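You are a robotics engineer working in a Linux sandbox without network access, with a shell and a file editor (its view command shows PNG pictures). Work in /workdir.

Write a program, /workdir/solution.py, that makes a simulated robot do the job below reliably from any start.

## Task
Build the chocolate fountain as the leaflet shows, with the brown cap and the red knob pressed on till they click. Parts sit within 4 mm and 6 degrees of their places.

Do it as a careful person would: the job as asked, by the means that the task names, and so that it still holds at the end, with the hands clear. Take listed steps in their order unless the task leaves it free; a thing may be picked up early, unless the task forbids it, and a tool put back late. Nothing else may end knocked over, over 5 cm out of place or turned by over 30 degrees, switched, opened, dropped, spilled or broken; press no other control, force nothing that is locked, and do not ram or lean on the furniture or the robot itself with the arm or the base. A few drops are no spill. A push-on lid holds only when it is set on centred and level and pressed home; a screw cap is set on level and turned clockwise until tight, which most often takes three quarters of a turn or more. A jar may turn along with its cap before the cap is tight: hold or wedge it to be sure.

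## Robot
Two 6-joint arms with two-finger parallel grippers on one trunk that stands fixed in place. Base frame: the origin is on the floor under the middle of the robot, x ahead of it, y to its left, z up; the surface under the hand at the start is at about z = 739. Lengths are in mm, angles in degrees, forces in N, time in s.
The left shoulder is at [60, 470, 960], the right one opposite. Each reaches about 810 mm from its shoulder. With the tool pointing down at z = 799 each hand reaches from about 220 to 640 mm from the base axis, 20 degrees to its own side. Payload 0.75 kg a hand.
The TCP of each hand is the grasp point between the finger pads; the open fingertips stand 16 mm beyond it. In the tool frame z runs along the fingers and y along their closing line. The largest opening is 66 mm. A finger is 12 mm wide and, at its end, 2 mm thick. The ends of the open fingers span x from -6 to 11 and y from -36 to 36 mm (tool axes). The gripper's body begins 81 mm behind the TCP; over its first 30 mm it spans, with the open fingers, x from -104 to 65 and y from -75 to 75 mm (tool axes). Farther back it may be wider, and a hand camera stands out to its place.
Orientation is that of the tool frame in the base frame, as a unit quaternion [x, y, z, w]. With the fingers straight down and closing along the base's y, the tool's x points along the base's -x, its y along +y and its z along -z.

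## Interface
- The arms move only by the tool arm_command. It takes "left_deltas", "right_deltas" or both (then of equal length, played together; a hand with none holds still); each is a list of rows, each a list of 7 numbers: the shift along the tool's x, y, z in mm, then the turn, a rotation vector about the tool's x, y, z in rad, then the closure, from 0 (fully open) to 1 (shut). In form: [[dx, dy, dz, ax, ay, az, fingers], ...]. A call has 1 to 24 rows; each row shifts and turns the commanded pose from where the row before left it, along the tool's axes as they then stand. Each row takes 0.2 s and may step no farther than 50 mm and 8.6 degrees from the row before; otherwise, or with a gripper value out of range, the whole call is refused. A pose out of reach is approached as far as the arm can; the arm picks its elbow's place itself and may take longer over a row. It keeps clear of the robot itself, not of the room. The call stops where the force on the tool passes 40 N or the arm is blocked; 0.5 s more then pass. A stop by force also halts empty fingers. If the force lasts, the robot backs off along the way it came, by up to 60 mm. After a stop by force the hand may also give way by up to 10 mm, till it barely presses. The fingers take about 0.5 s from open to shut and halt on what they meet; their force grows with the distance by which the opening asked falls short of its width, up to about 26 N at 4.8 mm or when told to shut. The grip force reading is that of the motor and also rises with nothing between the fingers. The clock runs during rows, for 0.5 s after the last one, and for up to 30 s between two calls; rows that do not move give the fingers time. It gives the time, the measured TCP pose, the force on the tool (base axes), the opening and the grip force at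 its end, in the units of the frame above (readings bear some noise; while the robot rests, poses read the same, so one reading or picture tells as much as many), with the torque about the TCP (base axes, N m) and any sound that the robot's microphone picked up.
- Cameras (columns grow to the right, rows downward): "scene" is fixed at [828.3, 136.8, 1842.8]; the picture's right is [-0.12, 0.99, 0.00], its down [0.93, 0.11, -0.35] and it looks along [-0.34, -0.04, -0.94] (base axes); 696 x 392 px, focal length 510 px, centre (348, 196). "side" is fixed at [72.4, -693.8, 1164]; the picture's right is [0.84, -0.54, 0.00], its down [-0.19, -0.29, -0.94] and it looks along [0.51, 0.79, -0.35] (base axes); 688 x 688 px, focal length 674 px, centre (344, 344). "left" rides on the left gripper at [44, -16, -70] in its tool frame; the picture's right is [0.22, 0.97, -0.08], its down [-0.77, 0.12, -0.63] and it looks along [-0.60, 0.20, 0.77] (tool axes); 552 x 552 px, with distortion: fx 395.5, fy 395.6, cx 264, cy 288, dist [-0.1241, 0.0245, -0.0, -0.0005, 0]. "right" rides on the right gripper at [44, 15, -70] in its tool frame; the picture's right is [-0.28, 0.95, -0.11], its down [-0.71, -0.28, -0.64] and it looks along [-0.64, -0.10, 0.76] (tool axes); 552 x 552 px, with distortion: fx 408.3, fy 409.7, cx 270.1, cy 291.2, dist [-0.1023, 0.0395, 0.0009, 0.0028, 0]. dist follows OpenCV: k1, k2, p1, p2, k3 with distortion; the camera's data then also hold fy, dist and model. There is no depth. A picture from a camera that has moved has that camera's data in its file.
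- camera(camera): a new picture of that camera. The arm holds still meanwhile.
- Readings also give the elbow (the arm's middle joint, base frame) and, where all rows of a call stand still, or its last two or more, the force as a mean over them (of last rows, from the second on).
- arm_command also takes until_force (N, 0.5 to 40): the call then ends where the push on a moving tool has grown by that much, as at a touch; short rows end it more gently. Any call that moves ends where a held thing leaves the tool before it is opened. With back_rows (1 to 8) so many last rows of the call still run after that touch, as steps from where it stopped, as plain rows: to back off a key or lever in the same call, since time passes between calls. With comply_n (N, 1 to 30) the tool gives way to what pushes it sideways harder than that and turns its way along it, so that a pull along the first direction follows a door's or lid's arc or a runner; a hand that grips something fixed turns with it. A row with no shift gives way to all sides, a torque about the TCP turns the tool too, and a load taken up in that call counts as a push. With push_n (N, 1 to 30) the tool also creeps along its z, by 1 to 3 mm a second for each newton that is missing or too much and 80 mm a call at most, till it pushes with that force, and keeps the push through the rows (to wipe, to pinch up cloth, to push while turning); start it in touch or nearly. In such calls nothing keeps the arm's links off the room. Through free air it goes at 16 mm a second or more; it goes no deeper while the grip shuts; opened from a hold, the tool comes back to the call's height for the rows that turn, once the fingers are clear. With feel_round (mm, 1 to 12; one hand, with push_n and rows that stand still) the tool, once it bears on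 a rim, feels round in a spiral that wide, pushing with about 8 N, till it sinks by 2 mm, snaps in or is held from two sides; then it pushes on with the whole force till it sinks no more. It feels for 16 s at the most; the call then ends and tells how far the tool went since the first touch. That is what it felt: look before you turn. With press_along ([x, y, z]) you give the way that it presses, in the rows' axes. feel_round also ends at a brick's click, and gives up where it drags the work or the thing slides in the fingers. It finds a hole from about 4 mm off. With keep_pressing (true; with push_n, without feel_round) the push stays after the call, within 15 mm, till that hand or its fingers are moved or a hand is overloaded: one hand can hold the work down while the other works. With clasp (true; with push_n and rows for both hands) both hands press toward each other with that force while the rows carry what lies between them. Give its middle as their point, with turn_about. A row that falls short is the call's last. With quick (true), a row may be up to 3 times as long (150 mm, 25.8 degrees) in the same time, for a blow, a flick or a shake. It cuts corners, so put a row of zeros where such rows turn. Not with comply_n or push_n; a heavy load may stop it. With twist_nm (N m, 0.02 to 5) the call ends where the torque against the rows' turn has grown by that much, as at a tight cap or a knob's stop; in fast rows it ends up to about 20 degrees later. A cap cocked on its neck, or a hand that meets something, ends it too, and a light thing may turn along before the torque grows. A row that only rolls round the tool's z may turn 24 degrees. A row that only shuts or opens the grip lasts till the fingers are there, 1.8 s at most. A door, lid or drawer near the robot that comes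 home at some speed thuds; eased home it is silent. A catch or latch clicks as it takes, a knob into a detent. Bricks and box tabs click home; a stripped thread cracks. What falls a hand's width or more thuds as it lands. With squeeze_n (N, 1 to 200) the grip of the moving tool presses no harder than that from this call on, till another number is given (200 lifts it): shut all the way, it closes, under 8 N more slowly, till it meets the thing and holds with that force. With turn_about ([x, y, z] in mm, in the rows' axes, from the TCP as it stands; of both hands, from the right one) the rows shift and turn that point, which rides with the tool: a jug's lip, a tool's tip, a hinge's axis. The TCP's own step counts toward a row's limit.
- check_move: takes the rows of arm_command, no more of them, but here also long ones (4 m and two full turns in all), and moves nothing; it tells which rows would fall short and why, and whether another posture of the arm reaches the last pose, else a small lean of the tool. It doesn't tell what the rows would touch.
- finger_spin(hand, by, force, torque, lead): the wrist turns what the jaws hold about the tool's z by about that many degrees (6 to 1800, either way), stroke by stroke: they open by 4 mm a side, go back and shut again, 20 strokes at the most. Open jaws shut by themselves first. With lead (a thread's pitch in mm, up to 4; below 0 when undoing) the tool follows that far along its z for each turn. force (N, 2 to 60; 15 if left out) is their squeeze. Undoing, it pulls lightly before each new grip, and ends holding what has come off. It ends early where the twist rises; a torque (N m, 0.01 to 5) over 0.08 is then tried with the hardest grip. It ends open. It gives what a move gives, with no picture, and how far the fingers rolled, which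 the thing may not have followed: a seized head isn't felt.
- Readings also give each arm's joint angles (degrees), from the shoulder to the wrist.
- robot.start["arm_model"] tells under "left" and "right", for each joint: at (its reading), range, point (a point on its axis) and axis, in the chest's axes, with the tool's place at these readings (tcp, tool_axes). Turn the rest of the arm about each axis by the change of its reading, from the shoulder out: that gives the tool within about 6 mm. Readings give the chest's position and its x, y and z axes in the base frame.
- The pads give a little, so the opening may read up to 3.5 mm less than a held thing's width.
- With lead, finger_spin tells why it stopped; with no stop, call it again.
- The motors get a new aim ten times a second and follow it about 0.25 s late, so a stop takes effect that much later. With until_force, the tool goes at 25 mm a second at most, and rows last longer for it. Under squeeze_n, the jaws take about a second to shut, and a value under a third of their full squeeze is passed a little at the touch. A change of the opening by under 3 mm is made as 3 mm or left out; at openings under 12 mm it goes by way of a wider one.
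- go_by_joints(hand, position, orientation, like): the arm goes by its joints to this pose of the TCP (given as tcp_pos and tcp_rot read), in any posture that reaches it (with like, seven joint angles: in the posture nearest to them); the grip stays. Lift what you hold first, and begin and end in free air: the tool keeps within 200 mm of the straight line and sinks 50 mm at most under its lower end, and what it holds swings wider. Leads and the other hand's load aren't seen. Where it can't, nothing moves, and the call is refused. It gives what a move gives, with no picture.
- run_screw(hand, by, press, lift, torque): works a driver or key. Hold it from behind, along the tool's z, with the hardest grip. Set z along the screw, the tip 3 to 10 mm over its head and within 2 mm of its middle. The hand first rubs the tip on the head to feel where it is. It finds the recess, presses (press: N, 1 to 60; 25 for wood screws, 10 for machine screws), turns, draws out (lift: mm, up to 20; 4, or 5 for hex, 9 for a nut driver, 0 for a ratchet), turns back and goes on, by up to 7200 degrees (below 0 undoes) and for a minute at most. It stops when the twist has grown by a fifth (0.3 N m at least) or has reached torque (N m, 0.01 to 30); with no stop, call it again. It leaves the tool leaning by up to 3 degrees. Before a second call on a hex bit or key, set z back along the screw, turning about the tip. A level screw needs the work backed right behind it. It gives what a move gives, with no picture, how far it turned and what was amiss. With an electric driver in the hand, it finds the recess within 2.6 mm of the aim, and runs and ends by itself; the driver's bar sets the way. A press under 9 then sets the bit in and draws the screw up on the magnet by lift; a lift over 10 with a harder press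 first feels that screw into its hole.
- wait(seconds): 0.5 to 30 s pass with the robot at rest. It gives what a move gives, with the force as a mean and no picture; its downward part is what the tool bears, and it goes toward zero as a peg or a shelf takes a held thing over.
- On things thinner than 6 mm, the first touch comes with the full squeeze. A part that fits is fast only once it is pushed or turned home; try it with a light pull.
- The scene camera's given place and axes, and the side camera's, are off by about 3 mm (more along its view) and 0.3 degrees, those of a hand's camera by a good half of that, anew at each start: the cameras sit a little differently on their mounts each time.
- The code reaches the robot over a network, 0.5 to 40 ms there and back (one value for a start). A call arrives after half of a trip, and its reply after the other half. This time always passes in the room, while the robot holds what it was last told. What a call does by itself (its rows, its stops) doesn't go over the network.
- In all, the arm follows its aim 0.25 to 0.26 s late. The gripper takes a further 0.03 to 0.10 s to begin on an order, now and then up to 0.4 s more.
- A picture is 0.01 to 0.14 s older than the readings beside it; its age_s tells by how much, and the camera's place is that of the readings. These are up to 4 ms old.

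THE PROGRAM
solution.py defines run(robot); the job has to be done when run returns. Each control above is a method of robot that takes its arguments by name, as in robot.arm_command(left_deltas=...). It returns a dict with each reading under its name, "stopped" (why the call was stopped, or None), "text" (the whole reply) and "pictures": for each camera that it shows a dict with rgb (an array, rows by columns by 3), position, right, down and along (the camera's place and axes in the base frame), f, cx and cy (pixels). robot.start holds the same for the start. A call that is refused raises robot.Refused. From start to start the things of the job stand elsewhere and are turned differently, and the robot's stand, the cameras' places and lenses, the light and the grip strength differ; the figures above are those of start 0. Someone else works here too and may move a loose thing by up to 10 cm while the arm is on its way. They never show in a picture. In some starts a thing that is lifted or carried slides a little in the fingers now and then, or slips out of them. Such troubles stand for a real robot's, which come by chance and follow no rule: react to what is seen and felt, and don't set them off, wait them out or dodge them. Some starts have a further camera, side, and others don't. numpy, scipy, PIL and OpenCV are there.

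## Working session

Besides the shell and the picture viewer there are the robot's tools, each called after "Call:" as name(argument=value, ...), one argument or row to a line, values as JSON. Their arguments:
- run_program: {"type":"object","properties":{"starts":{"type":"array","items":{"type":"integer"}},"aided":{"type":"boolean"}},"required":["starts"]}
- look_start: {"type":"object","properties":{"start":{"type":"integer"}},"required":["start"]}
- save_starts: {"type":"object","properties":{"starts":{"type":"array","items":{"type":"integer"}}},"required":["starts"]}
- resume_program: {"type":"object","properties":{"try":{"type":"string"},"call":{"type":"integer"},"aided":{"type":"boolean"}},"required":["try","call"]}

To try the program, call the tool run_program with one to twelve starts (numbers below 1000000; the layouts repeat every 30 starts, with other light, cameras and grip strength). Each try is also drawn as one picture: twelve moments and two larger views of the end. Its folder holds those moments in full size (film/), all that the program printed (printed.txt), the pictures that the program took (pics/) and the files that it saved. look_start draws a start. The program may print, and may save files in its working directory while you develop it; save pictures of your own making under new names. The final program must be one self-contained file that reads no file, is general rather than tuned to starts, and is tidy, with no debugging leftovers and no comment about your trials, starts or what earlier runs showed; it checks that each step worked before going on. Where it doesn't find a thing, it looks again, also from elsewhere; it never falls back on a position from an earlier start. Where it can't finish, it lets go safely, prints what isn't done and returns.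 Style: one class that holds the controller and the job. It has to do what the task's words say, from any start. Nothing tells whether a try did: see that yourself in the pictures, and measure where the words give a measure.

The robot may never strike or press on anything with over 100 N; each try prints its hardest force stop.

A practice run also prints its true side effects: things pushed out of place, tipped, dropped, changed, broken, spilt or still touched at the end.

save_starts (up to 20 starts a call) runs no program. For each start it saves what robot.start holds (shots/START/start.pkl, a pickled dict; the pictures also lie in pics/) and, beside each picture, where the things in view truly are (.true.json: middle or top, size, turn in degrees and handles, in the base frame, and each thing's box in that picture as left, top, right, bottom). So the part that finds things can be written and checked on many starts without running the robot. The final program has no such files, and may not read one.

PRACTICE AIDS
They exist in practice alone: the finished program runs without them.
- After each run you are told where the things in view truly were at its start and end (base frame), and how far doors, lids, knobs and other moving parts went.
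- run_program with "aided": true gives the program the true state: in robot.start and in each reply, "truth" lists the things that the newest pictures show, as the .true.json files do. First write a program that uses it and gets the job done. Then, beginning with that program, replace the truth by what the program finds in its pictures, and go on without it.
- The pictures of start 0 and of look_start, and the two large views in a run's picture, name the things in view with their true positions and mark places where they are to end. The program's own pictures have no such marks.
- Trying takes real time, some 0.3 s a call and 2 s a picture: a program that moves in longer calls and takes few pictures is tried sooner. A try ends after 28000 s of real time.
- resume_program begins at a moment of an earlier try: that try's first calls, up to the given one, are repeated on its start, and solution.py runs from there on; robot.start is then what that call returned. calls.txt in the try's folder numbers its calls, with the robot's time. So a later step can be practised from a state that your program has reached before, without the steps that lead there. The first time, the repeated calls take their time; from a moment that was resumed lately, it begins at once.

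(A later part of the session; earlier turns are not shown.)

```bash
cd /workdir && ls -R runs/004_start0 | head -70; cut -c1-900 runs/004_start0/printed.txt; cat runs/004_start0/calls.txt | cut -c1-300
```

```text
runs/004_start0:
calls.txt
film
film.png
pics
printed.txt
solution.py

runs/004_start0/film:
00_0s.png
01_0s.png
02_5s.png
03_5s.png
04_5s.png
05_12s.png
06_12s.png
07_17s.png
08_17s.png
09_17s.png
10_17s.png
11_17s.png

runs/004_start0/pics:
000_left.json
000_left.png
000_right.json
000_right.png
000_scene.json
000_scene.png
000_side.json
000_side.png
005_right.json
005_right.png
007_right.json
007_right.png
010_right.json
010_right.png
012_right.json
012_right.png
014_right.json
014_right.png
018_left.json
018_left.png
020_left.json
020_left.png
022_left.json
022_left.png
024_left.json
024_left.png
026_left.json
026_left.png
027_side.json
027_side.png
028_scene.json
028_scene.png
3.13.15 (main, Aug  5 2026, 12:25:43) [GCC 15.3.0] /workdir/runs/004_start0 2 ['Refused', 'start']
right [ 450.  -20. 1000.] err [-76.   -1.8  15.7] [-0.46  0.34  0.11] None [0.4, 0.3, 1.2] [] 1.5 1.04
t: 1.5
left_tcp_pos: [473.1, 340.1, 998.0]
left_tcp_rot: [0.001, 1.0, 0.005, -0.014]
left_force: [-4.9, 1.0, -1.7]
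left_wrist_torque: [0.0, -0.05, -0.01]
left_finger_gap: 66.0
left_grip_force: 0.1
left_joint angles: [17.5, 16.2, 0.0, 80.2, -0.1, 85.3, 17.4]
left_elbow: [195.1, 428.1, 1231.0]
right_tcp_pos: [374.0, -21.8, 1015.7]
right_tcp_rot: [-0.001, 1.0, -0.004, -0.003]
right_force: [0.4, 0.3, 1.2]
right_wrist_torque: [-0.07, 0.01, -0.04]
right_finger_gap: 66.0
right_grip_force: 0.1
right_joint angles: [55.0, 52.1, 0.0, 14.7, 0.1, 113.7, 54.9]
right_elbow: [217.0, -246.2, 1096.9]
right hand out of reach, approached as far as the arm can: row 3 (row 3: the arm is stretched; short by 12.0 mm and 0.0 degrees)
right joints allow a turn about the tool's z of: [120.0, -230.0]
chest position: [-0.0, -0.1, 959.8]
chest axes: [[1.0, 0.0, 0.0], [0.0, 1.0, 0.0], [0.0, 0.0, 1.0]]
{'stopped': None, 't': 1.5, 'left_tcp_pos': [473.1, 340.1, 998.0], 'left_tcp_rot': [0.001, 1.0, 0.005, -0.014], 'left_force': [-4.9, 1.0, -1.7], 'left_wrist_torque': [0.0, -0.05, -0.01], 'left_finger_gap': 66.0, 'left_grip_force': 0.1, 'left_joint angles': [17.5, 16.2, 0.0, 80.2, -0.1, 85.3, 17.4], 'left_elbow': [195.1, 428.1, 1231.0], 'right_tcp_pos': [374.0, -21.8, 1015.7], 'right_tcp_rot': [-0.001, 1.0, -0.004, -0.003], 'right_force': [0.4, 0.3, 1.2], 'right_wrist_torque': [-0.07, 0.01, -0.04], 'right_finger_gap': 66.0, 'right_grip_force': 0.1, 'right_joint angles': [55.0, 52.1, 0.0, 14.7, 0.1, 113.7, 54.9], 'right_elbow': [217.0, -246.2, 1096.9], 'right hand out of reach, approached as far as the arm can': 'row 3 (row 3: the arm is stretched; short by 12.0 mm and 0.0 degrees)', "right joints allow a turn about the tool's z of": [120.0, -230.0], 'chest position': [-0.0, -0.1, 959.8], 
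right [ 450.  -20. 1000.] err [-75.8  -1.4  15.1] [-0.46  0.34  0.11] None [0.0, 1.1, 1.8] [] 2.2 0.51
right [ 450.  -20. 1000.] err [-75.8  -1.4  15.1] [-0.46  0.34  0.11] None [1.2, 1.9, 0.6] [] 3.0 0.51
right [ 450.  -20. 1000.] err [-75.8  -1.4  15.1] [-0.46  0.34  0.11] None [0.5, 1.0, 1.3] [] 3.8 0.52
0.792597770690918
taken
{'stopped': None, 'taken': '', 'truth': [{'name': 'fountain base', 'centre': [491.0, 108.0, 783.0], 'size': [235.0, 144.0, 88.0], 'yaw': -77.0, 'tilt': 0, 'foot_top_z': [739.0, 827.0]}, {'name': 'fountain basin', 'centre': [398.0, 323.0, 756.0], 'size': [161.0, 165.0, 33.0], 'yaw': -71.0, 'tilt': 0, 'foot_top_z': [739.0, 772.0]}, {'name': 'shaft seal', 'centre': [386.0, 601.0, 744.0], 'size': [46.0, 48.0, 10.0], 'yaw': -80.0, 'tilt': 0, 'foot_top_z': [739.0, 749.0]}, {'name': 'tower tube', 'centre': [534.0, 437.0, 804.0], 'size': [49.0, 52.0, 130.0], 'yaw': 179.0, 'tilt': 0, 'foot_top_z': [739.0, 870.0]}, {'name': 'long spacer', 'centre': [460.0, -296.0, 755.0], 'size': [45.0, 47.0, 33.0], 'yaw': -73.0, 'tilt': 0, 'foot_top_z': [739.0, 772.0]}, {'name': 'large tier', 'centre': [577.0, -150.0, 753.0], 'size': [120.0, 127.0, 28.0], 'yaw': -79.0, 'tilt': 0, 'foot_top_z': [739.0, 767.0]}, {'
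right [600. -30. 960.] err [-208.1    5.    50.3] [-0.11 18.05 -0.02] None [-2.5, -3.2, 0.0] [] 4.7 0.65
right [600. 100. 960.] err [-207.4 -125.5   49.8] [-0.32 18.05 -0.17] None [-1.6, -1.6, 0.7] [] 5.5 0.57
right [600. 100. 880.] err [-232.5 -123.5   41.3] [-1.42 18.51  0.1 ] None [6.2, 9.3, -0.5] [] 6.7 0.85
right [600. -30. 880.] err [-235.6 -121.7   49.6] [-0.81 18.17 -0.03] None [3.3, 4.6, 0.2] [] 8.1 0.95
right [ 400. -200. 1000.] err [-187.4 -123.7  105.7] [-0.23 18.06  0.23] None [-0.6, -0.4, -2.2] [] 10.3 1.37
left [600. 220. 980.] err [-0.2  3.6 -0.9] [ 0.15  0.66 -0.21] None [-8.7, 4.2, -2.7] [] 11.8 0.99
left [600. 200. 880.] err [2.9 2.5 5.6] [-0.13 -0.28  0.09] None [1.0, -0.5, 1.0] [] 13.0 0.72
left [600. 100. 880.] err [-0.9  8.  -1.8] [ 0.25  0.55 -0.07] None [-4.3, 4.0, -0.4] [] 14.3 0.78
left [640. 100. 960.] err [-41.2   8.4 -81.4] [0.34 0.66 0.06] None [-2.6, 2.4, -0.1] [] 15.1 0.48
left [640. 200. 960.] err [-39.   11.3 -87.2] [0.73 0.89 0.48] None [9.6, -4.2, -0.7] [] 16.4 0.85
1 1.5 s arm_command
2 2.2 s arm_command
3 3.0 s arm_command
4 3.8 s arm_command
5 3.8 s camera
6 4.7 s arm_command
7 4.7 s camera
8 5.5 s arm_command
9 5.5 s camera
10 6.7 s arm_command
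11 6.7 s camera
12 8.1 s arm_command
13 8.1 s camera
14 10.3 s arm_command
15 11.8 s arm_command
16 11.9 s camera
17 13.0 s arm_command
18 13.1 s camera
19 14.3 s arm_command
20 14.3 s camera
21 15.1 s arm_command
22 15.2 s camera
23 16.4 s arm_command
24 16.4 s camera
25 16.5 s camera
26 16.6 s camera
```

```bash
cd /workdir && python3 -c "
import cv2, numpy as np
ims=[cv2.resize(cv2.imread(f'runs/004_start0/pics/{i:03d}_left.png')[::-1,::-1],None,fx=1.4,fy=1.4,interpolation=cv2.INTER_CUBIC) for i in (18,20,22,24)]
cv2.imwrite(f'tmp/a.png',np.vstack([np.hstack(ims[j:j+2]) for j in range(0,4,2)]))
"

```

```text
(no output)
```

View /workdir/tmp/a.png

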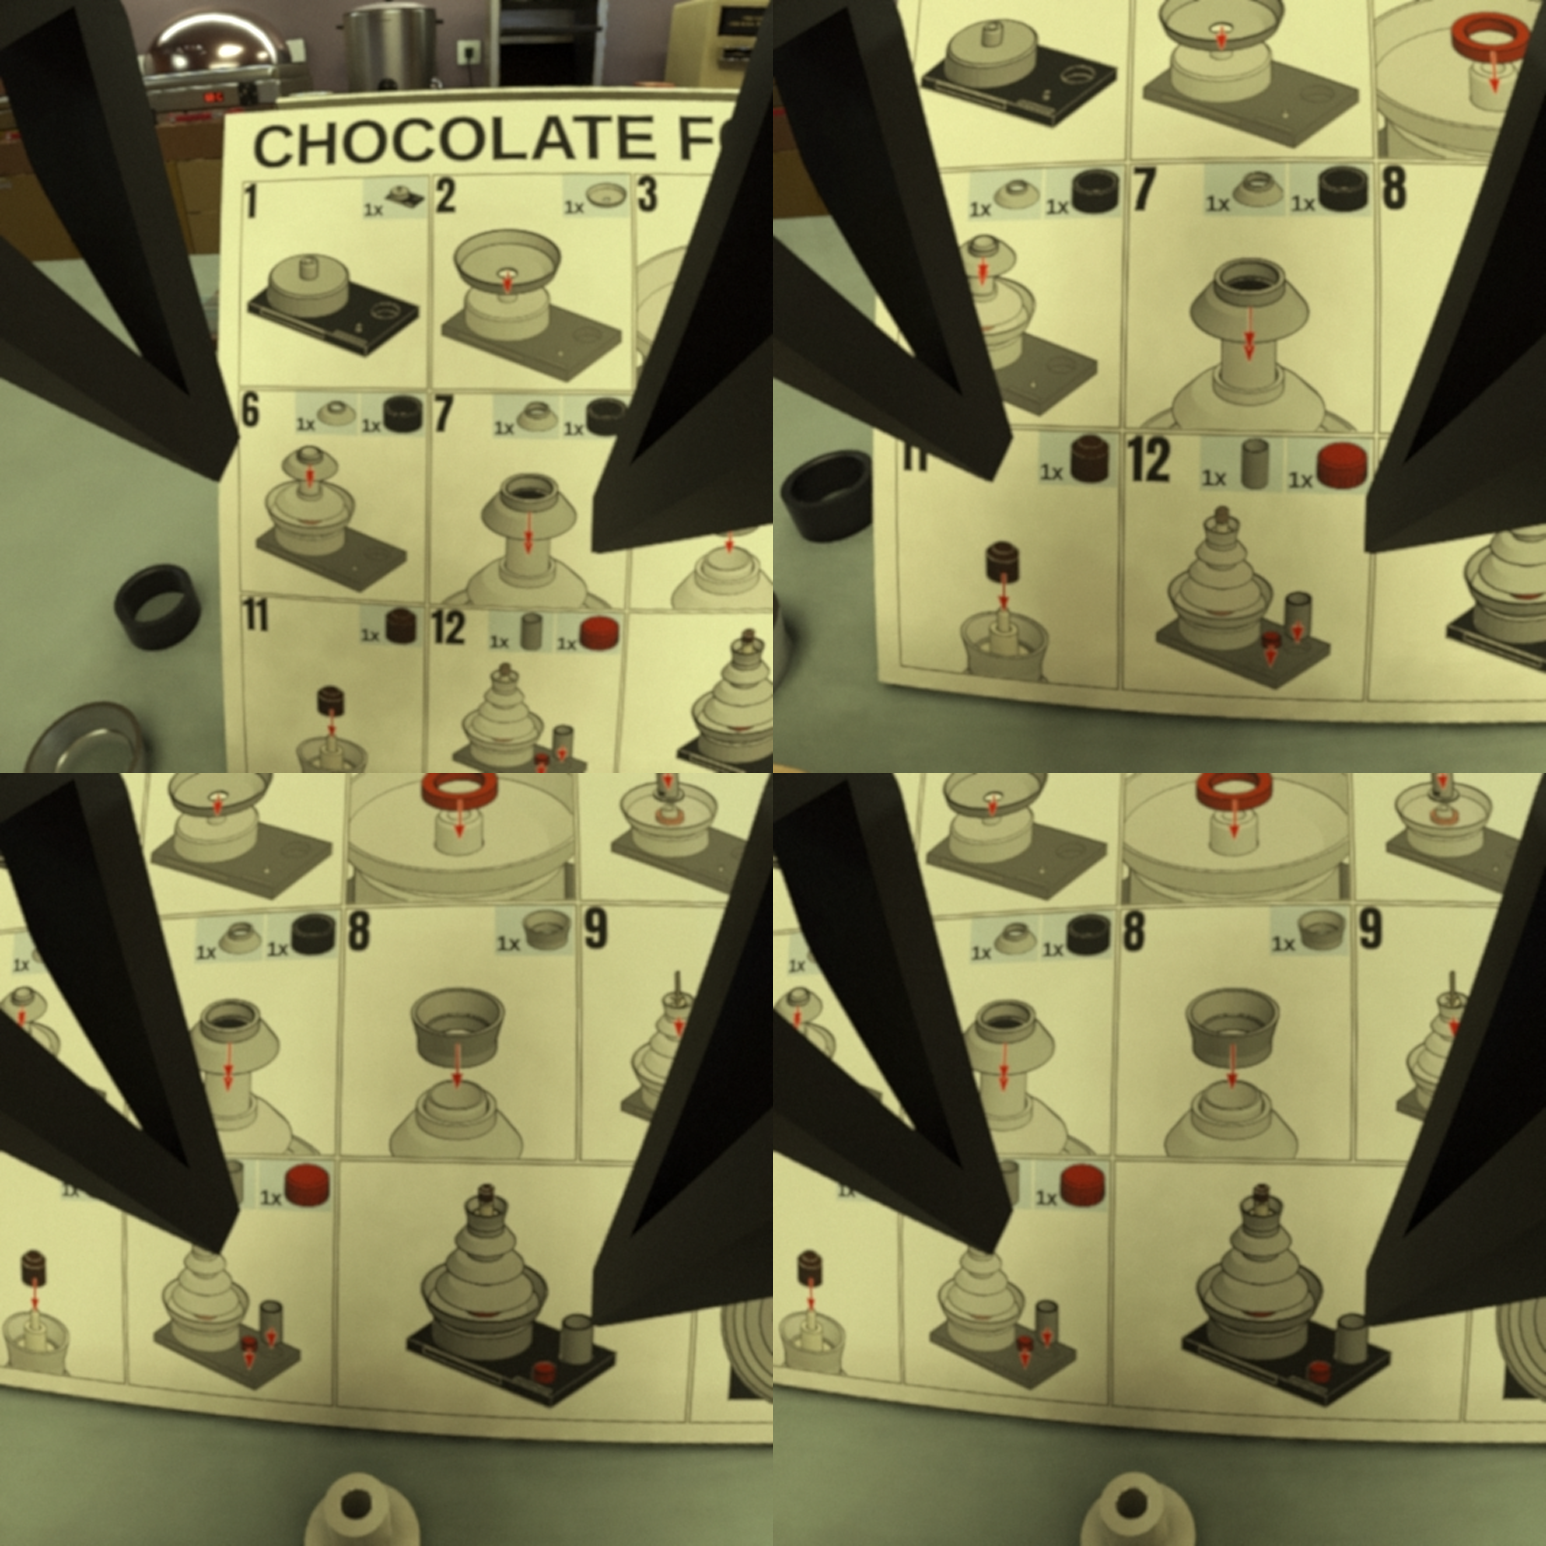

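View /workdir/runs/004_start0/film.png

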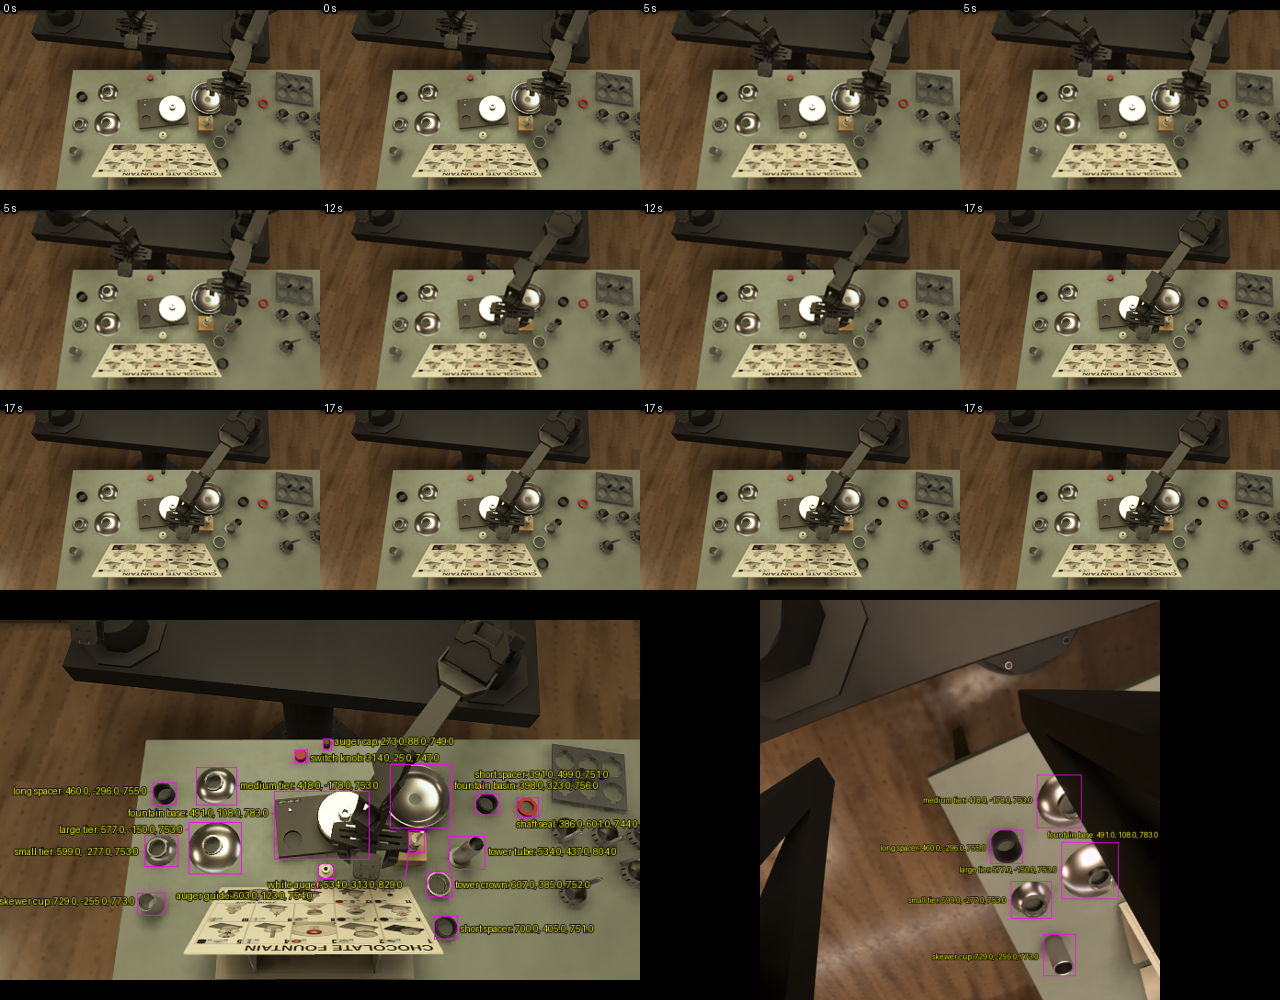

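```bash
cd /workdir && mkdir -p dev && cat > dev/boxfit.py <<'EOF'
import json,pickle,numpy as np
from scipy.spatial.transform import Rotation as Rot
from scipy.optimize import least_squares
np.set_printoptions(suppress=True,precision=1,linewidth=200)
def proj(c,R,p,X):
    x=(X-p)@R; u=x[:,0]/x[:,2]; v=x[:,1]/x[:,2]
    if 'dist' in c:
        k1,k2,p1,p2,k3=c['dist']; r2=u*u+v*v; k=1+k1*r2+k2*r2*r2
        u,v=u*k+2*p1*u*v+p2*(r2+2*u*u), v*k+p1*(r2+2*v*v)+2*p2*u*v
    return np.c_[c['cx']+c['f']*u,c['cy']+c.get('fy',c['f'])*v]
a=np.linspace(0,2*np.pi,10,endpoint=False)
prof={'shaft seal':[(1,0),(1,1)],'long spacer':[(1,0),(1,1)],'short spacer':[(1,0),(1,1)],'skewer cup':[(1,0),(1,1)],'switch knob':[(1,0),(1,.9)],'auger cap':[(1,0),(1,.8),(.6,1)],
'large tier':[(1,0),(.37,1)],'medium tier':[(1,0),(.46,1)],'small tier':[(1,0),(.6,1)],'tower tube':[(1,0),(.65,1)],'tower crown':[(.85,0),(1,1)],'auger guide':[(.7,0),(1,.3),(.5,1)],'fountain basin':[(.7,0),(1,1)]}
for i in range(40):
    d=pickle.load(open(f'shots/{i}/start.pkl','rb'))
    for h in ('left','right'):
        c=d['pictures'][h]; R0=np.c_[c['right'],c['down'],c['along']]; p0=c['position']
        T=np.array(d[h+'_tcp_pos']); RT=Rot.from_quat(d[h+'_tcp_rot']).as_matrix()
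        th=[t for t in json.load(open(f'shots/{i}/pics/000_{h}.true.json'))['things'] if 'box' in t and t['name'] in prof and min(t['box'])>5 and max(t['box'])<547]
        if len(th)<4: continue
        def res(x):
            dR=Rot.from_rotvec(x[3:],degrees=True).as_matrix(); out=[]
            for t in th:
                n={'fountain basin':14,'skewer cup':12,'switch knob':12,'auger cap':12}.get(t['name'],10)
                b=np.linspace(0,2*np.pi,n,endpoint=False)+np.radians(t['yaw']+90)
                r=t['size'][1]/2; z0,z1=t['foot_top_z']
                X=np.vstack([np.c_[t['centre'][0]+r*k*np.cos(b),t['centre'][1]+r*k*np.sin(b),b*0+z0+(z1-z0)*z] for k,z in prof[t['name']]])
                u=proj(c,dR@R0,T+dR@(p0-T)+x[:3],X)
                out+=list(np.r_[u.min(0),u.max(0)]-t['box'])
            return np.array(out)
        s=least_squares(res,np.zeros(6),loss='soft_l1')
        print(i,h[0],len(th),s.x[:3],s.x[3:],round(np.std(s.fun),2),'cam',RT.T@(p0-T),(RT.T@c['along']*100).round(),c['f'],c['rgb'].shape[:2])
EOF
python3 dev/boxfit.py
```

```text
0 r 6 [-0.   0.9 -1.9] [ 0.8 -0.6 -0.6] 1.09 cam [ 44.2  14.5 -70.8] [-64. -10.  76.] 408.3 (552, 552)
1 l 6 [ 1.2  1.7 -6.3] [-0.5  2.5  2.1] 0.64 cam [ 53.6 -11.4 -71.2] [-52.  20.  83.] 389.9 (552, 552)
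1 r 8 [ 5.3  3.2 -8.4] [-2.1 -0.7 -0.2] 0.8 cam [ 53.7  10.3 -75.5] [-62. -15.  77.] 387.0 (552, 552)
2 l 4 [ 3.   2.9 -0.4] [ 2.8  1.1 -1.2] 2.2 cam [ 43.9 -11.8 -71.9] [-58.  12.  80.] 415.7 (552, 552)
2 r 4 [ 2.1 11.  -2.3] [ 2.6  1.2 -2.9] 3.73 cam [ 46.1  16.6 -71.6] [-59. -10.  80.] 409.8 (552, 552)
3 l 7 [ 0.3  4.6 -5.1] [-0.5  2.2  0.1] 2.52 cam [ 52.7 -11.6 -76.4] [-51.  17.  84.] 442.1 (552, 552)
3 r 5 [-2.  -6.   5.4] [-1.4 -2.   0. ] 11.49 cam [ 49.9  13.8 -74.6] [-52. -11.  85.] 429.3 (552, 552)
4 r 4 [7.7 7.9 6.1] [-1.1  0.8  3.3] 12.32 cam [ 51.7  12.6 -73. ] [-60. -14.  78.] 418.0 (552, 552)
5 l 7 [-1.4 -2.4 -5.6] [ 0.3 -0.6 -2.6] 2.24 cam [ 47.8  -7.6 -72.8] [-53.  18.  83.] 444.7 (552, 552)
5 r 5 [-0.1 -2.8 -4.6] [-1.3 -2.5 -0. ] 0.76 cam [ 44.3  10.8 -71.8] [-63. -11.  77.] 363.8 (552, 552)
6 l 6 [-4.7 -4.8 -2.5] [-0.8 -0.3 -0.6] 22.68 cam [ 55.7 -16.4 -76.1] [-57.  18.  80.] 458.5 (552, 552)
6 r 5 [ 4.6 -8.9 -2.5] [ 0.3 -0.2 -2.9] 0.94 cam [ 53.4  13.2 -75.8] [-53. -14.  84.] 433.3 (552, 552)
7 l 4 [-2.1 -0.1  2.9] [-2.7  3.2  0.1] 1.17 cam [ 52.3  -8.7 -72.9] [-52.  18.  83.] 448.0 (552, 552)
7 r 7 [-0.9 -3.3 -8.8] [-0.9 -2.4 -0. ] 2.16 cam [ 48.3   8.8 -73.7] [-57. -15.  80.] 383.6 (552, 552)
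8 l 4 [ 5.   1.2 -3.9] [ 3.7 -2.9 -3.6] 0.81 cam [ 47.7 -15.8 -70.8] [-58.   9.  81.] 459.8 (552, 552)
8 r 7 [ 2.8 -4.  -7. ] [-1.8 -0.9 -1.4] 8.67 cam [ 54.3  15.9 -74.3] [-54. -13.  83.] 414.6 (552, 552)
9 l 4 [-8.3  8.9 -3.7] [-5.   2.3 -2.8] 0.81 cam [ 51.7 -13.3 -70.3] [-52.  18.  83.] 467.6 (552, 552)
9 r 6 [-7.9 -7.1 -4.1] [ 0.6 -2.1  0.1] 2.28 cam [ 52.9  15.  -74.3] [-60. -20.  77.] 384.9 (552, 552)
10 l 5 [1.2 2.9 1.6] [ 1.6 -0.4 -5.9] 0.43 cam [ 52.6 -11.5 -72.1] [-52.  19.  83.] 458.8 (552, 552)
10 r 6 [ 3.7 -8.6 -3.3] [-3.5  0.3  0.6] 11.9 cam [ 51.3  13.3 -73.2] [-57. -10.  82.] 437.3 (552, 552)
11 l 4 [-5.6 -2.6 -2.7] [-0.5  0.8  0.4] 6.05 cam [ 43.1 -15.9 -72.7] [-54.  12.  83.] 368.0 (552, 552)
11 r 7 [-3.1  5.8 -2.8] [ 1.6  3.1 -1.7] 1.56 cam [ 48.5   7.5 -72.9] [-51. -20.  84.] 379.3 (552, 552)
12 l 4 [-8.1 21.  -5.7] [ 2.  -2.9  1.2] 0.88 cam [ 53.  -13.8 -76.5] [-63.  19.  75.] 444.3 (552, 552)
12 r 5 [-1.6  5.4 -3.7] [ 2.  -0.4 -1. ] 3.97 cam [ 54.   14.6 -73.2] [-55. -21.  81.] 391.7 (552, 552)
13 l 6 [ 3.8 -1.6 -0.1] [ 1.3 -0.1 -2. ] 2.09 cam [ 47.3 -13.9 -73.9] [-50.  16.  85.] 382.7 (552, 552)
13 r 7 [ 2.8 -1.1 -6.5] [-2.1  0.6 -2.4] 4.53 cam [ 48.   17.6 -75.3] [-59. -21.  78.] 400.3 (552, 552)
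14 l 4 [-18.4  -6.3  -8.7] [ 4.  -0.9 -2.7] 0.82 cam [ 51.3 -19.1 -71.8] [-57.  10.  82.] 442.6 (552, 552)
14 r 6 [-3.3  0.2 -0.9] [1.6 0.4 3.5] 6.35 cam [ 46.4  14.7 -74.8] [-59. -16.  79.] 421.6 (552, 552)
15 r 5 [ 2.1 -4.1 -0.5] [-3.1 -1.3 -1.6] 1.83 cam [ 56.4   9.7 -76.5] [-53. -10.  84.] 386.8 (552, 552)
16 l 6 [ 1.   6.5 -4.8] [1.8 0.4 0.6] 1.09 cam [ 55.9 -13.3 -75.6] [-54.  20.  82.] 365.5 (552, 552)
16 r 6 [ 1.4  4.3 -3. ] [-0.5 -1.  -0.7] 1.63 cam [ 51.6  16.4 -75.7] [-61. -22.  76.] 375.3 (552, 552)
17 l 4 [-1.9  1.7 -5. ] [-0.3  0.   1.2] 0.62 cam [ 49.2 -13.9 -75.5] [-64.  16.  75.] 444.9 (552, 552)
18 l 7 [ 1.7 -5.2 -6.7] [ 1.2 -4.3 -5.1] 0.91 cam [ 49.8 -18.3 -70.6] [-50.  19.  85.] 367.5 (552, 552)
18 r 5 [-6.2  7.2 -6.3] [ 2.9 -1.9 -1.5] 9.38 cam [ 52.5  14.  -75.2] [-55. -14.  82.] 418.4 (552, 552)
19 l 4 [ 2.6 12.3 -0.7] [ 4.1 -1.1  1. ] 0.68 cam [ 43.7 -15.  -72.5] [-60.  16.  79.] 422.7 (552, 552)
20 l 7 [-5.3  1.3  3.1] [-2.4  2.7 -0.1] 15.08 cam [ 44.4 -11.6 -70.7] [-61.  22.  76.] 408.4 (552, 552)
20 r 5 [-9.1 -4.5 -6.9] [ 0.4 -3.6  2.4] 6.75 cam [ 48.2  14.4 -73.2] [-63. -18.  76.] 397.0 (552, 552)
21 r 5 [ 5.5  5.2 -7. ] [-3.  -3.3  2. ] 2.2 cam [ 51.3   8.4 -73.9] [-51. -20.  83.] 389.3 (552, 552)
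22 l 4 [-4.6 -0.3 -1.1] [-2.9  0.4 -4.8] 9.91 cam [ 50.3  -8.3 -75.3] [-60.  17.  78.] 441.3 (552, 552)
23 l 4 [ 5.4  1.2 -5.2] [ 4.9 -0.  -3. ] 0.58 cam [ 56.5 -12.5 -75.4] [-58.  15.  80.] 365.1 (552, 552)
23 r 5 [  6.   22.3 -10.7] [-4.4 -1.3 -1.3] 14.15 cam [ 53.   16.3 -74.4] [-55. -18.  82.] 381.9 (552, 552)
24 l 4 [-5.6 -7.  -9. ] [-1.8 -0.4  0.3] 0.69 cam [ 47.9 -14.4 -70.3] [-62.  15.  77.] 426.7 (552, 552)
24 r 7 [ 1.  -6.2  0.4] [0.1 1.5 1.6] 8.54 cam [ 52.4  12.8 -73.7] [-55. -16.  82.] 354.4 (552, 552)
25 l 6 [-5.2  6.1 -3.1] [-0.2  1.2 -2.7] 1.63 cam [ 46.8 -14.2 -75.6] [-61.  20.  76.] 383.1 (552, 552)
25 r 7 [-1.5  4.7 -1.7] [ 0.2  0.5 -2.6] 10.3 cam [ 43.9  16.9 -72.5] [-60. -10.  80.] 361.4 (552, 552)
26 l 6 [ 5.6  5.6 -7.3] [ 3.2 -0.6 -0.9] 0.99 cam [ 50.   -8.7 -70. ] [-54.  19.  82.] 381.2 (552, 552)
26 r 6 [ 3.4  5.7 -0.4] [-0.2 -0.1 -2.9] 0.91 cam [ 50.   13.9 -73.2] [-53. -12.  84.] 429.4 (552, 552)
27 l 6 [-4.6  9.9 -2.5] [-1.4  1.6  5. ] 0.84 cam [ 51.9  -9.5 -75.9] [-58.  17.  80.] 406.5 (552, 552)
27 r 4 [-0.3 -1.4 -2.1] [ 1.3  2.6 -4.1] 0.67 cam [ 46.7  18.8 -72.6] [-55. -14.  82.] 433.6 (552, 552)
28 l 5 [ 1.   6.1 -1.9] [-1.8  1.8 -2.5] 0.76 cam [ 48.6 -14.8 -72. ] [-60.  23.  77.] 427.8 (552, 552)
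28 r 8 [ 2.6 -5.3  2.4] [0.6 4.7 0.2] 2.88 cam [ 43.   14.7 -71.6] [-54. -17.  82.] 418.7 (552, 552)
29 l 7 [1.6 6.6 2. ] [0.6 3.1 1.7] 16.0 cam [ 50.8 -19.9 -76.6] [-58.  14.  80.] 360.8 (552, 552)
29 r 6 [-0.  -3.7 -4.9] [-1.7  2.6  3.5] 1.32 cam [ 51.6  16.  -73.1] [-56. -10.  82.] 354.9 (552, 552)
30 l 4 [ 2.4  0.7 -1.3] [ 2.7 -0.5 -1.8] 1.13 cam [ 52.2 -17.7 -71. ] [-63.  19.  75.] 366.3 (552, 552)
30 r 5 [ 2.4  4.3 -4.4] [ 0.2 -0.1 -1.2] 7.06 cam [ 47.7  13.8 -73. ] [-59. -22.  78.] 378.3 (552, 552)
31 l 5 [-0.5  3.  -4. ] [-1.4  2.3  2.3] 0.77 cam [ 44.7 -18.2 -74.1] [-51.  19.  84.] 406.1 (552, 552)
31 r 6 [  7.2   6.4 -11.7] [-3.9 -0.1 -0.2] 7.2 cam [ 48.2  17.9 -72. ] [-62. -13.  77.] 433.4 (552, 552)
32 l 6 [ 4.2  0.1 -3.9] [ 2.7  1.6 -1.2] 6.14 cam [ 46.6 -13.8 -74.2] [-64.  12.  76.] 376.4 (552, 552)
32 r 7 [ 0.   9.9 -3. ] [ 2.1  2.5 -2.1] 4.44 cam [ 49.4  17.5 -74.9] [-52. -18.  83.] 431.8 (552, 552)
33 l 6 [-2.5  4.8 -0.5] [-1.1  2.3  0.1] 0.7 cam [ 51.7 -10.4 -74.3] [-55.  12.  83.] 403.6 (552, 552)
33 r 4 [  6.5   9.1 -11.6] [-4.7 -1.3 -0. ] 0.6 cam [ 44.3  14.8 -72.3] [-56. -14.  82.] 413.2 (552, 552)
34 l 5 [-0.6 -2.5 -8.7] [2.3 0.4 1.8] 1.33 cam [ 48.3 -16.  -72.8] [-61.  23.  76.] 387.2 (552, 552)
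34 r 6 [-5.5 -4.  -7.4] [-0.3 -2.   4.5] 7.64 cam [ 51.1   8.  -75.5] [-51. -17.  84.] 395.7 (552, 552)
35 l 4 [ 3.8  0.4 -3. ] [-0.1 -0.1 -2.6] 0.98 cam [ 52.2 -17.4 -73. ] [-59.   9.  80.] 401.8 (552, 552)
35 r 8 [ 0.3  0.3 -3.6] [-1.1 -2.4 -0.8] 2.53 cam [ 48.6  18.6 -73. ] [-62. -15.  77.] 391.5 (552, 552)
36 l 4 [-4.4 -5.  -7.8] [-0.9 -1.1 -0.5] 0.87 cam [ 48.3 -15.7 -74.2] [-56.  11.  82.] 383.2 (552, 552)
36 r 4 [ 1.7  0.1 -3.7] [-1.  -0.3 -3. ] 0.81 cam [ 48.1  17.2 -72.4] [-61. -21.  77.] 368.4 (552, 552)
37 l 5 [-4.1  2.   0.1] [-3.7  2.4  0. ] 8.74 cam [ 55.   -9.4 -73.8] [-57.  13.  81.] 438.1 (552, 552)
38 l 7 [ 1.5 -4.7 -3.7] [ 3.4 -3.5 -2.1] 3.99 cam [ 48.9  -7.7 -75.7] [-53.  11.  84.] 368.6 (552, 552)
38 r 5 [ -7.1  -7.9 -15.5] [-1.8 -2.7 -1. ] 7.44 cam [ 45.7  11.6 -73.6] [-56. -22.  80.] 435.2 (552, 552)
39 l 7 [-3.9  5.6  0.9] [-3.6  3.  -2.1] 0.86 cam [ 49.7 -12.3 -75.3] [-51.  14.  85.] 400.9 (552, 552)
39 r 7 [-2.2 -0.9 -9.3] [-0.2 -1.4  0.1] 12.09 cam [ 47.4  14.2 -76.3] [-55. -21.  81.] 394.0 (552, 552)
```

```bash
cd /workdir && cat > dev/lib0.py <<'EOF'
import numpy as np, pickle, time, sys, os
from scipy.spatial.transform import Rotation as Rot
np.set_printoptions(suppress=True,precision=2,linewidth=200)
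def Rx(a): return Rot.from_euler('x',a,degrees=True).as_matrix()
def Ry(a): return Rot.from_euler('y',a,degrees=True).as_matrix()
def Rz(a): return Rot.from_euler('z',a,degrees=True).as_matrix()
SH={'left':np.array([60,470,960.]),'right':np.array([60,-470,960.])}
SG={'left':-1,'right':1}
L1,L2,L3,OFF=305.85,300.,199.75,11.23
def q6(h,j):
    s=SG[h]; return np.array([s*j[0],j[1],j[3],s*j[4],j[5],s*j[6]])
def fk(h,q):
    R=Rz(q[0]); e=SH[h]+R@Ry(q[1]+OFF)@[0,0,L1]
    R=R@Ry(q[1]+q[2]); w=e+R@[0,0,L2]
    R=R@Rz(q[3])@Ry(q[4])@Rz(q[5])
    return w+R@[0,0,L3],R
def ik(h,p,R):
    w=p-R[:,2]*L3-SH[h]; az=np.degrees(np.arctan2(w[1],w[0])); r=np.hypot(w[0],w[1]); d=np.linalg.norm(w)
    if d>L1+L2-.5: return None
    a=np.degrees(np.arctan2(r,w[2])-np.arccos((L1*L1+d*d-L2*L2)/(2*L1*d)))
    b=np.degrees(np.arccos((d*d-L1*L1-L2*L2)/(2*L1*L2)))
    M=(Rz(az)@Ry(a+b)).T@R
    e=Rot.from_matrix(M).as_euler('ZYZ',degrees=True)
    if abs(e[0])>90: e=np.array([e[0]-180*np.sign(e[0]),-e[1],(e[2]+360)%360-180])
    return np.array([az,a-OFF,b+OFF,*e])
def orient(h,p,tilt,roll=0,dyaw=0):
    az=np.degrees(np.arctan2(p[1]-SH[h][1],p[0]-SH[h][0]))
    return Rz(az+dyaw)@Ry(180-tilt)@Rz(roll)
class C:
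    def __init__(s,robot):
        s.r=robot; s.last=robot.start
        s.cmd={h:s.pose(h) for h in ('left','right')}
        s.g={'left':0,'right':0}; s.log=[]; s.truth=robot.start.get('truth')
        s.rec('start',{},robot.start)
    def rec(s,name,args,r):
        d={k:v for k,v in r.items() if k!='pictures'}
        d['pictures']={c:{k:v for k,v in p.items() if k!='rgb'} for c,p in r['pictures'].items()}
        s.log.append(dict(name=name,args=args,reply=d,cmd=dict(s.cmd),last={k:v for k,v in s.last.items() if k not in('pictures','truth','text')}))
        if r.get('truth'): s.truth=r['truth']
    def save(s): pickle.dump(s.log,open('log.pkl','wb'))
    def cam(s,c):
        r=s.r.camera(camera=c); s.rec('camera',c,r); return r['pictures'][c]
    def thing(s,n,k=0): return [t for t in s.truth if t['name']==n][k]
    def pose(s,h): return np.array(s.last[h+'_tcp_pos']),Rot.from_quat(s.last[h+'_tcp_rot']).as_matrix()
    def q(s,h): return q6(h,s.last[h+'_joint angles'])
    def path(s,h,poses,g=None,quiet=False,**k):
        if g is not None: s.g[h]=g
        p0,R0=s.cmd[h]; rows=[]
        for p,R in poses:
            rows.append([float(x) for x in (*(R0.T@(p-p0)),*Rot.from_matrix(R0.T@R).as_rotvec(),s.g[h])]); p0,R0=p,R
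        s.cmd[h]=(p,R)
        for i in range(0,len(rows),24):
            a={h+'_deltas':rows[i:i+24],**k}
            s.last=s.r.arm_command(**a); s.rec('arm',a,s.last)
            if s.last['stopped']: break
        q,Q=s.pose(h); qc=ik(h,p,R)
        extra={k:v for k,v in s.last.items() if not k.startswith(('left_','right_','chest')) and k not in('t','text','pictures','truth','stopped') and 'joints allow' not in k}
        if not quiet: print(h[0],p,'err',(q-p).round(1),'dq',s.q(h)-qc,s.last['stopped'],s.last[h+'_force'],s.last[h+'_finger_gap'],s.last['t'],extra)
    def line(s,h,p,R,step=40,**k):
        p0,R0=s.cmd[h]; p=np.array(p,float)
        rv=Rot.from_matrix(R0.T@R).as_rotvec()
        n=int(max(1,np.ceil(np.linalg.norm(p-p0)/step),np.ceil(np.degrees(np.linalg.norm(rv))/8)))
        s.path(h,[(p0+(p-p0)*i/n,R0@Rot.from_rotvec(rv*i/n).as_matrix()) for i in range(1,n+1)],**k)
    def jmove(s,h,q1,step=40,**k):
        q0=ik(h,*s.cmd[h]); n=1
        while True:
            P=[fk(h,q0+(q1-q0)*i/n) for i in range(n+1)]
            if all(np.linalg.norm(a[0]-b[0])<step and Rot.from_matrix(a[1].T@b[1]).magnitude()<.14 for a,b in zip(P,P[1:])): break
            n+=1
        s.path(h,P[1:],**k)
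    def go(s,h,p,tilt,roll=0,dyaw=0,**k):
        p=np.array(p,float); q=ik(h,p,orient(h,p,tilt,roll,dyaw))
        if q is None or q[1]>69 or q[4]>124 or q[2]<18: print('unreach',h,p,tilt); return False
        s.jmove(h,q,**k); return True
EOF
cat > dev/reach.py <<'EOF'
import sys; sys.path.insert(0,'/workdir/dev')
from lib0 import *
import json
d=pickle.load(open('shots/0/start.pkl','rb'))
for h in SH:
    m=d['arm_model'][h]; p,R=fk(h,q6(h,m['at'])); print(p,m['tcp'],abs(R-np.array(m['tool_axes'])).max(),abs(R.T-np.array(m['tool_axes'])).max(),ik(h,p,R))
def mint(h,p):
    p=np.array(p,float)
    for t in range(0,91,2):
        q=ik(h,p,orient(h,p,t))
        if q is not None and q[1]<68.5 and q[2]>28: return t
    return 99
order=[('fountain basin',25,125),('shaft seal',8,105),('tower tube',115,215),('long spacer',20,245),('large tier',24,245),('short spacer',15,240),('medium tier',24,245),('small tier',24,245),('tower crown',18,240),('white auger',150,370),('auger guide',22,280),('auger cap',14,270),('skewer cup',55,90),('switch knob',10,55)]
for i in range(30):
    th=json.load(open(f'shots/{i}/pics/000_scene.true.json'))['things']
    b=th[0]; z=b['foot_top_z'][0]; R=Rz(b['yaw']); c=np.array(b['centre']); c[2]=z
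    hub=c+R@[-45,0,0]; out=f'{i:2d} hub {hub[0]:.0f},{hub[1]:4.0f} '
    for n,zp,zq in order:
        for t in th:
            if t['name']!=n: continue
            dst=c+R@[80,30,0] if n=='skewer cup' else c+R@[80,-38,0] if n=='switch knob' else hub
            o=[(max(mint(h,[*t['centre'][:2],z+zp]),mint(h,dst+[0,0,zq])),h[0],mint(h,[*t['centre'][:2],z+zp]),mint(h,dst+[0,0,zq])) for h in SH]
            o.sort(); out+=f' {n.split()[1][:4]}:{o[0][1]}{o[0][2]:2d}/{o[0][3]:2d}'
    print(out)
EOF
python3 dev/reach.py
```

```text
[473.98 339.69 997.77] [474.1, 339.7, 37.8] 0.04773653810969765 0.0009365381096976474 [-17.5   16.24  80.25   0.06  84.99 -17.39]
[ 286.66  -20.6  1032.66] [286.7, -20.6, 72.7] 0.022976517915189558 0.0008348319982111295 [ 63.22  32.9   46.96   0.04 101.56  62.7 ]
 0 hub 481, 152  basi:l 0/ 0 seal:l 0/ 0 tube:l 0/ 0 spac:r 0/58 tier:r 4/58 spac:l 0/ 0 spac:l16/ 0 tier:r 0/58 tier:r 0/58 crow:l 0/ 0 auge:l 0/12 guid:l16/ 0 cap:l 0/ 0 cup:r34/30 knob:l 0/ 4
 1 hub 534, -68  basi:l 0/38 seal:l 0/38 tube:l 0/44 spac:r 4/20 tier:r 0/20 spac:l10/46 spac:r 0/18 tier:r 0/20 tier:r 0/20 crow:r 0/18 auge:l30/62 guid:l 0/50 cap:r 0/22 cup:r48/40 knob:l 0/36
 2 hub 508, -12  basi:l 0/20 seal:l 0/20 tube:l 0/26 spac:l 0/30 tier:r 0/24 spac:l 0/28 spac:l16/28 tier:r 0/24 tier:r 6/24 crow:r10/24 auge:l 2/44 guid:r 0/28 cap:r 0/28 cup:r 0/ 0 knob:r 0/ 0
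 3 hub 441,  64  basi:l 0/ 0 seal:l 0/ 0 tube:l 0/ 0 spac:l 0/ 0 tier:r 0/28 spac:l 0/ 0 spac:l 0/ 0 tier:r 0/28 tier:r 0/28 crow:r 0/28 auge:l 4/18 guid:l 0/ 4 cap:l 8/ 4 cup:r20/ 4 knob:l16/16
 4 hub 483,  11  basi:l 0/10 seal:l 0/10 tube:l10/16 spac:l 0/20 tier:r 0/24 spac:l 0/18 spac:l 2/18 tier:r 0/24 tier:r 0/24 crow:r 0/24 auge:l 0/36 guid:r 0/28 cap:l44/22 cup:r12/ 0 knob:r 2/ 0
 5 hub 452,  12  basi:l 0/ 4 seal:l 0/ 4 tube:l 0/10 spac:r 8/18 tier:r 0/18 spac:l 0/12 spac:l 0/12 tier:r 0/18 tier:r 0/18 crow:l 0/12 auge:l26/30 guid:l 0/18 cap:r22/22 cup:r 0/ 0 knob:r 0/ 0
 6 hub 478, -10  basi:l 0/14 seal:l 0/14 tube:l 0/20 spac:l 0/22 tier:r 0/18 spac:r 0/18 spac:l 0/22 tier:r 0/18 tier:r 0/18 crow:l30/22 auge:l 2/38 guid:r 6/22 cap:r 0/20 cup:r 0/ 0 knob:r 0/ 0
 7 hub 495,  21  basi:l 0/10 seal:l 0/10 tube:l20/16 spac:r14/28 tier:r 0/28 spac:r 0/28 spac:l 0/20 tier:r 0/28 tier:r 0/28 crow:l 0/20 auge:l 6/36 guid:l 0/24 cap:l40/22 cup:r14/ 0 knob:r 0/ 0
 8 hub 480,  -9  basi:l 0/14 seal:l 0/14 tube:l 0/20 spac:l 0/24 tier:r 0/20 spac:l 0/24 spac:r 0/20 tier:r 0/20 tier:r 0/20 crow:l48/24 auge:l20/40 guid:r 0/24 cap:r 0/24 cup:r 4/ 0 knob:r 0/ 0
 9 hub 539,  74  basi:l 0/10 seal:l 0/10 tube:l 0/16 spac:l 0/20 tier:r 0/50 spac:l 0/20 spac:r 0/48 tier:r 0/50 tier:r 4/50 crow:l 0/20 auge:l30/36 guid:l 0/24 cap:l 0/22 cup:r44/14 knob:l 0/20
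10 hub 427,  59  basi:l 0/ 0 seal:l 0/ 0 tube:l 6/ 0 spac:l10/ 0 tier:r 0/26 spac:l 0/ 0 spac:l 0/ 0 tier:r 0/26 tier:r 0/26 crow:r 0/24 auge:l46/18 guid:l 8/ 4 cap:r 4/28 cup:r30/ 0 knob:r 0/ 0
11 hub 486,   3  basi:l 0/14 seal:l 0/12 tube:l28/20 spac:l 0/22 tier:r 0/24 spac:r 0/24 spac:l 0/22 tier:r 0/24 tier:r 0/24 crow:l 0/22 auge:l 0/40 guid:l 0/26 cap:l 4/26 cup:r 0/30 knob:r 2/52
12 hub 449, 162  basi:l 0/ 0 seal:l 0/ 0 tube:l 0/ 0 spac:l34/ 0 tier:l12/ 0 spac:l 0/ 0 spac:l 0/ 0 tier:l52/ 0 tier:r 0/54 crow:r 0/54 auge:l 0/ 4 guid:l 0/ 0 cap:l 0/ 0 cup:r 0/18 knob:l 0/ 0
13 hub 560,  36  basi:l 0/22 seal:l 0/20 tube:l20/28 spac:l 0/30 tier:r 0/44 spac:l 0/30 spac:l 0/30 tier:r 0/44 tier:r 0/44 crow:r 0/44 auge:l24/46 guid:l 0/34 cap:l28/32 cup:r30/ 6 knob:r14/ 0
14 hub 471,  76  basi:l 0/ 0 seal:l 0/ 0 tube:l 0/ 2 spac:l 0/ 6 tier:r 0/36 spac:l 0/ 4 spac:l 0/ 4 tier:r 0/36 tier:r 0/36 crow:r 0/36 auge:l 0/24 guid:l 0/10 cap:l 6/ 8 cup:r32/ 6 knob:r 8/ 0
15 hub 470,  -1  basi:l 0/10 seal:l 0/10 tube:l 4/16 spac:l 0/20 tier:r 0/18 spac:r 0/18 spac:l 0/20 tier:r 0/18 tier:r12/18 crow:r 0/18 auge:l46/36 guid:r 2/22 cap:l 0/22 cup:r 0/ 0 knob:r 0/ 0
16 hub 574,   1  basi:l 0/32 seal:l12/30 tube:l28/36 spac:l 0/38 tier:r 0/40 spac:l 0/38 spac:r 0/38 tier:r 0/40 tier:r 0/40 crow:l 0/38 auge:l 0/54 guid:l 0/42 cap:l 0/42 cup:r16/12 knob:l 0/99
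17 hub 483, 100  basi:l 0/ 0 seal:l 0/ 0 tube:l 0/ 0 spac:l26/ 4 tier:l34/ 4 spac:r 0/44 spac:l 0/ 2 tier:r 0/44 tier:r 0/44 crow:l32/ 2 auge:l 0/22 guid:l 0/ 8 cap:l 0/ 6 cup:r 0/14 knob:l 0/10
18 hub 471,  31  basi:l 0/ 4 seal:l 0/ 4 tube:l12/12 spac:l 0/14 tier:r 0/26 spac:l 0/14 spac:l 0/14 tier:r 0/26 tier:r 0/26 crow:l 2/14 auge:l 0/32 guid:l 0/18 cap:r32/30 cup:r 0/ 2 knob:r 0/ 0
19 hub 386, 154  basi:l 0/ 0 seal:l 0/ 0 tube:l 0/ 0 spac:r 0/42 tier:r 0/42 spac:l 0/ 0 spac:l 0/ 0 tier:l26/ 0 tier:r 0/42 crow:l 0/ 0 auge:l 0/ 0 guid:l 0/ 0 cap:l 0/ 0 cup:r 0/22 knob:l 0/ 0
20 hub 485, 115  basi:l 0/ 0 seal:l 0/ 0 tube:l 0/ 0 spac:l 0/ 0 tier:l38/ 0 spac:l 0/ 0 spac:l36/ 0 tier:r 0/48 tier:r 0/48 crow:l24/ 0 auge:l 6/18 guid:r 0/50 cap:l 0/ 2 cup:r 2/14 knob:l 0/ 4
21 hub 507, 136  basi:l 0/ 0 seal:l 0/ 0 tube:l 0/ 0 spac:l 0/ 0 tier:l44/ 0 spac:r 0/58 spac:l 0/ 0 tier:r 0/58 tier:r 0/58 crow:l 0/ 0 auge:l 0/18 guid:l 6/ 6 cap:l28/ 4 cup:l99/26 knob:l42/28
22 hub 454,  51  basi:l 0/ 0 seal:l 0/ 0 tube:l 0/ 2 spac:l 0/ 6 tier:r 0/28 spac:r 0/26 spac:l14/ 6 tier:r 0/28 tier:r 0/28 crow:l 0/ 6 auge:l 0/22 guid:l10/10 cap:l 0/ 8 cup:r30/ 0 knob:r 6/ 0
23 hub 510,  88  basi:l 0/ 2 seal:l 0/ 0 tube:l26/ 8 spac:l 0/12 tier:r 0/46 spac:l 0/10 spac:l56/10 tier:r 0/46 tier:r 0/46 crow:l 0/10 auge:l 0/28 guid:l30/16 cap:l22/14 cup:r 2/10 knob:l 0/10
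24 hub 419, 128  basi:l 0/ 0 seal:l 0/ 0 tube:l14/ 0 spac:l 0/ 0 tier:r 0/40 spac:l12/ 0 spac:l 0/ 0 tier:r 0/40 tier:r 0/40 crow:l22/ 0 auge:l 0/ 6 guid:l 0/ 0 cap:l 0/ 0 cup:l40/ 0 knob:l 0/ 6
25 hub 470,  29  basi:l 0/ 4 seal:l 0/ 4 tube:l 0/10 spac:l 0/14 tier:r 0/24 spac:l 0/12 spac:r 0/24 tier:r 0/24 tier:r 0/24 crow:l22/12 auge:l 0/30 guid:l 0/18 cap:l 0/16 cup:r24/ 4 knob:l 0/32
26 hub 547,-137  basi:r54/ 2 seal:l 0/99 tube:l36/68 spac:l36/70 tier:r 0/10 spac:r 0/10 spac:l 4/70 tier:r 0/10 tier:r 0/10 crow:r 0/10 auge:l34/90 guid:l 0/74 cap:r 0/14 cup:r14/ 0 knob:r 0/16
27 hub 445, -62  basi:l 0/20 seal:l 0/20 tube:l 0/26 spac:r 0/ 2 tier:r 0/ 2 spac:r 6/ 2 spac:l 0/28 tier:r 2/ 2 tier:r 0/ 2 crow:l 0/28 auge:l 0/44 guid:l 0/32 cap:r24/ 6 cup:r 0/ 0 knob:r 0/ 0
28 hub 426, 182  basi:l 0/ 0 seal:l 0/ 0 tube:l 0/ 0 spac:l 0/ 0 tier:l12/ 0 spac:l 0/ 0 spac:l24/ 0 tier:r 0/56 tier:r12/56 crow:l14/ 0 auge:l 0/ 0 guid:l 0/ 0 cap:r 0/60 cup:r22/26 knob:l 0/ 0
29 hub 402, 125  basi:l 0/ 0 seal:l 0/ 0 tube:l 0/ 0 spac:l 0/ 0 tier:l14/ 0 spac:r 0/36 spac:l 0/ 0 tier:r 2/36 tier:r 0/36 crow:l 0/ 0 auge:l 0/ 0 guid:l 0/ 0 cap:l 0/ 0 cup:l99/ 0 knob:l 0/ 2
```

```bash
cd /workdir && cat > solution.py <<'EOF'
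import sys; sys.path.insert(0,'/workdir/dev')
from lib0 import *
def run(robot):
    c=C(robot); th=c.truth; z=th[0]['foot_top_z'][0]
    b=th[0]; R=Rz(b['yaw']); bc=np.array(b['centre']); bc[2]=z
    tg=[(t['name'],np.array([*t['centre'][:2],t['foot_top_z'][1]])) for t in th[1:]]
    tg+=[('hub',bc+R@[-45,0,88]),('pin',bc+R@[80,-38,35]),('hole',bc+R@[80,30,25])]
    try:
        for h in SH:
            home=c.q(h)
            o='left' if h=='right' else 'right'
            c.go(o,[300,SH[o][1]*1.0,1020],0)
            for n,p in sorted(tg,key=lambda t:t[1][1]):
                if (p[1]>0)!=(h=='left'): continue
                u=p-SH[h]; u[2]=0; u/=np.linalg.norm(u)
                print(n)
                for tilt,roll,back,up in ((5,0,20,50),(30,0,40,55),(25,170*SG[h],0,60)):
                    t=p-u*back+[0,0,up]; hi=t.copy(); hi[2]=max(z+215,t[2])
                    if not c.go(h,hi,tilt,roll): continue
                    if tilt!=30: c.cam(h)
                    near=min(np.hypot(*(np.array(k['centre'][:2])-(t-u*70)[:2])) for k in th if k['name'] in('white auger','tower tube'))
                    if near<120: t[2]=max(t[2],z+170)
                    if c.go(h,t,tilt,roll): c.cam(h)
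                    c.go(h,hi,tilt,roll)
    finally: c.save()
EOF
```

```text
(no output)
```

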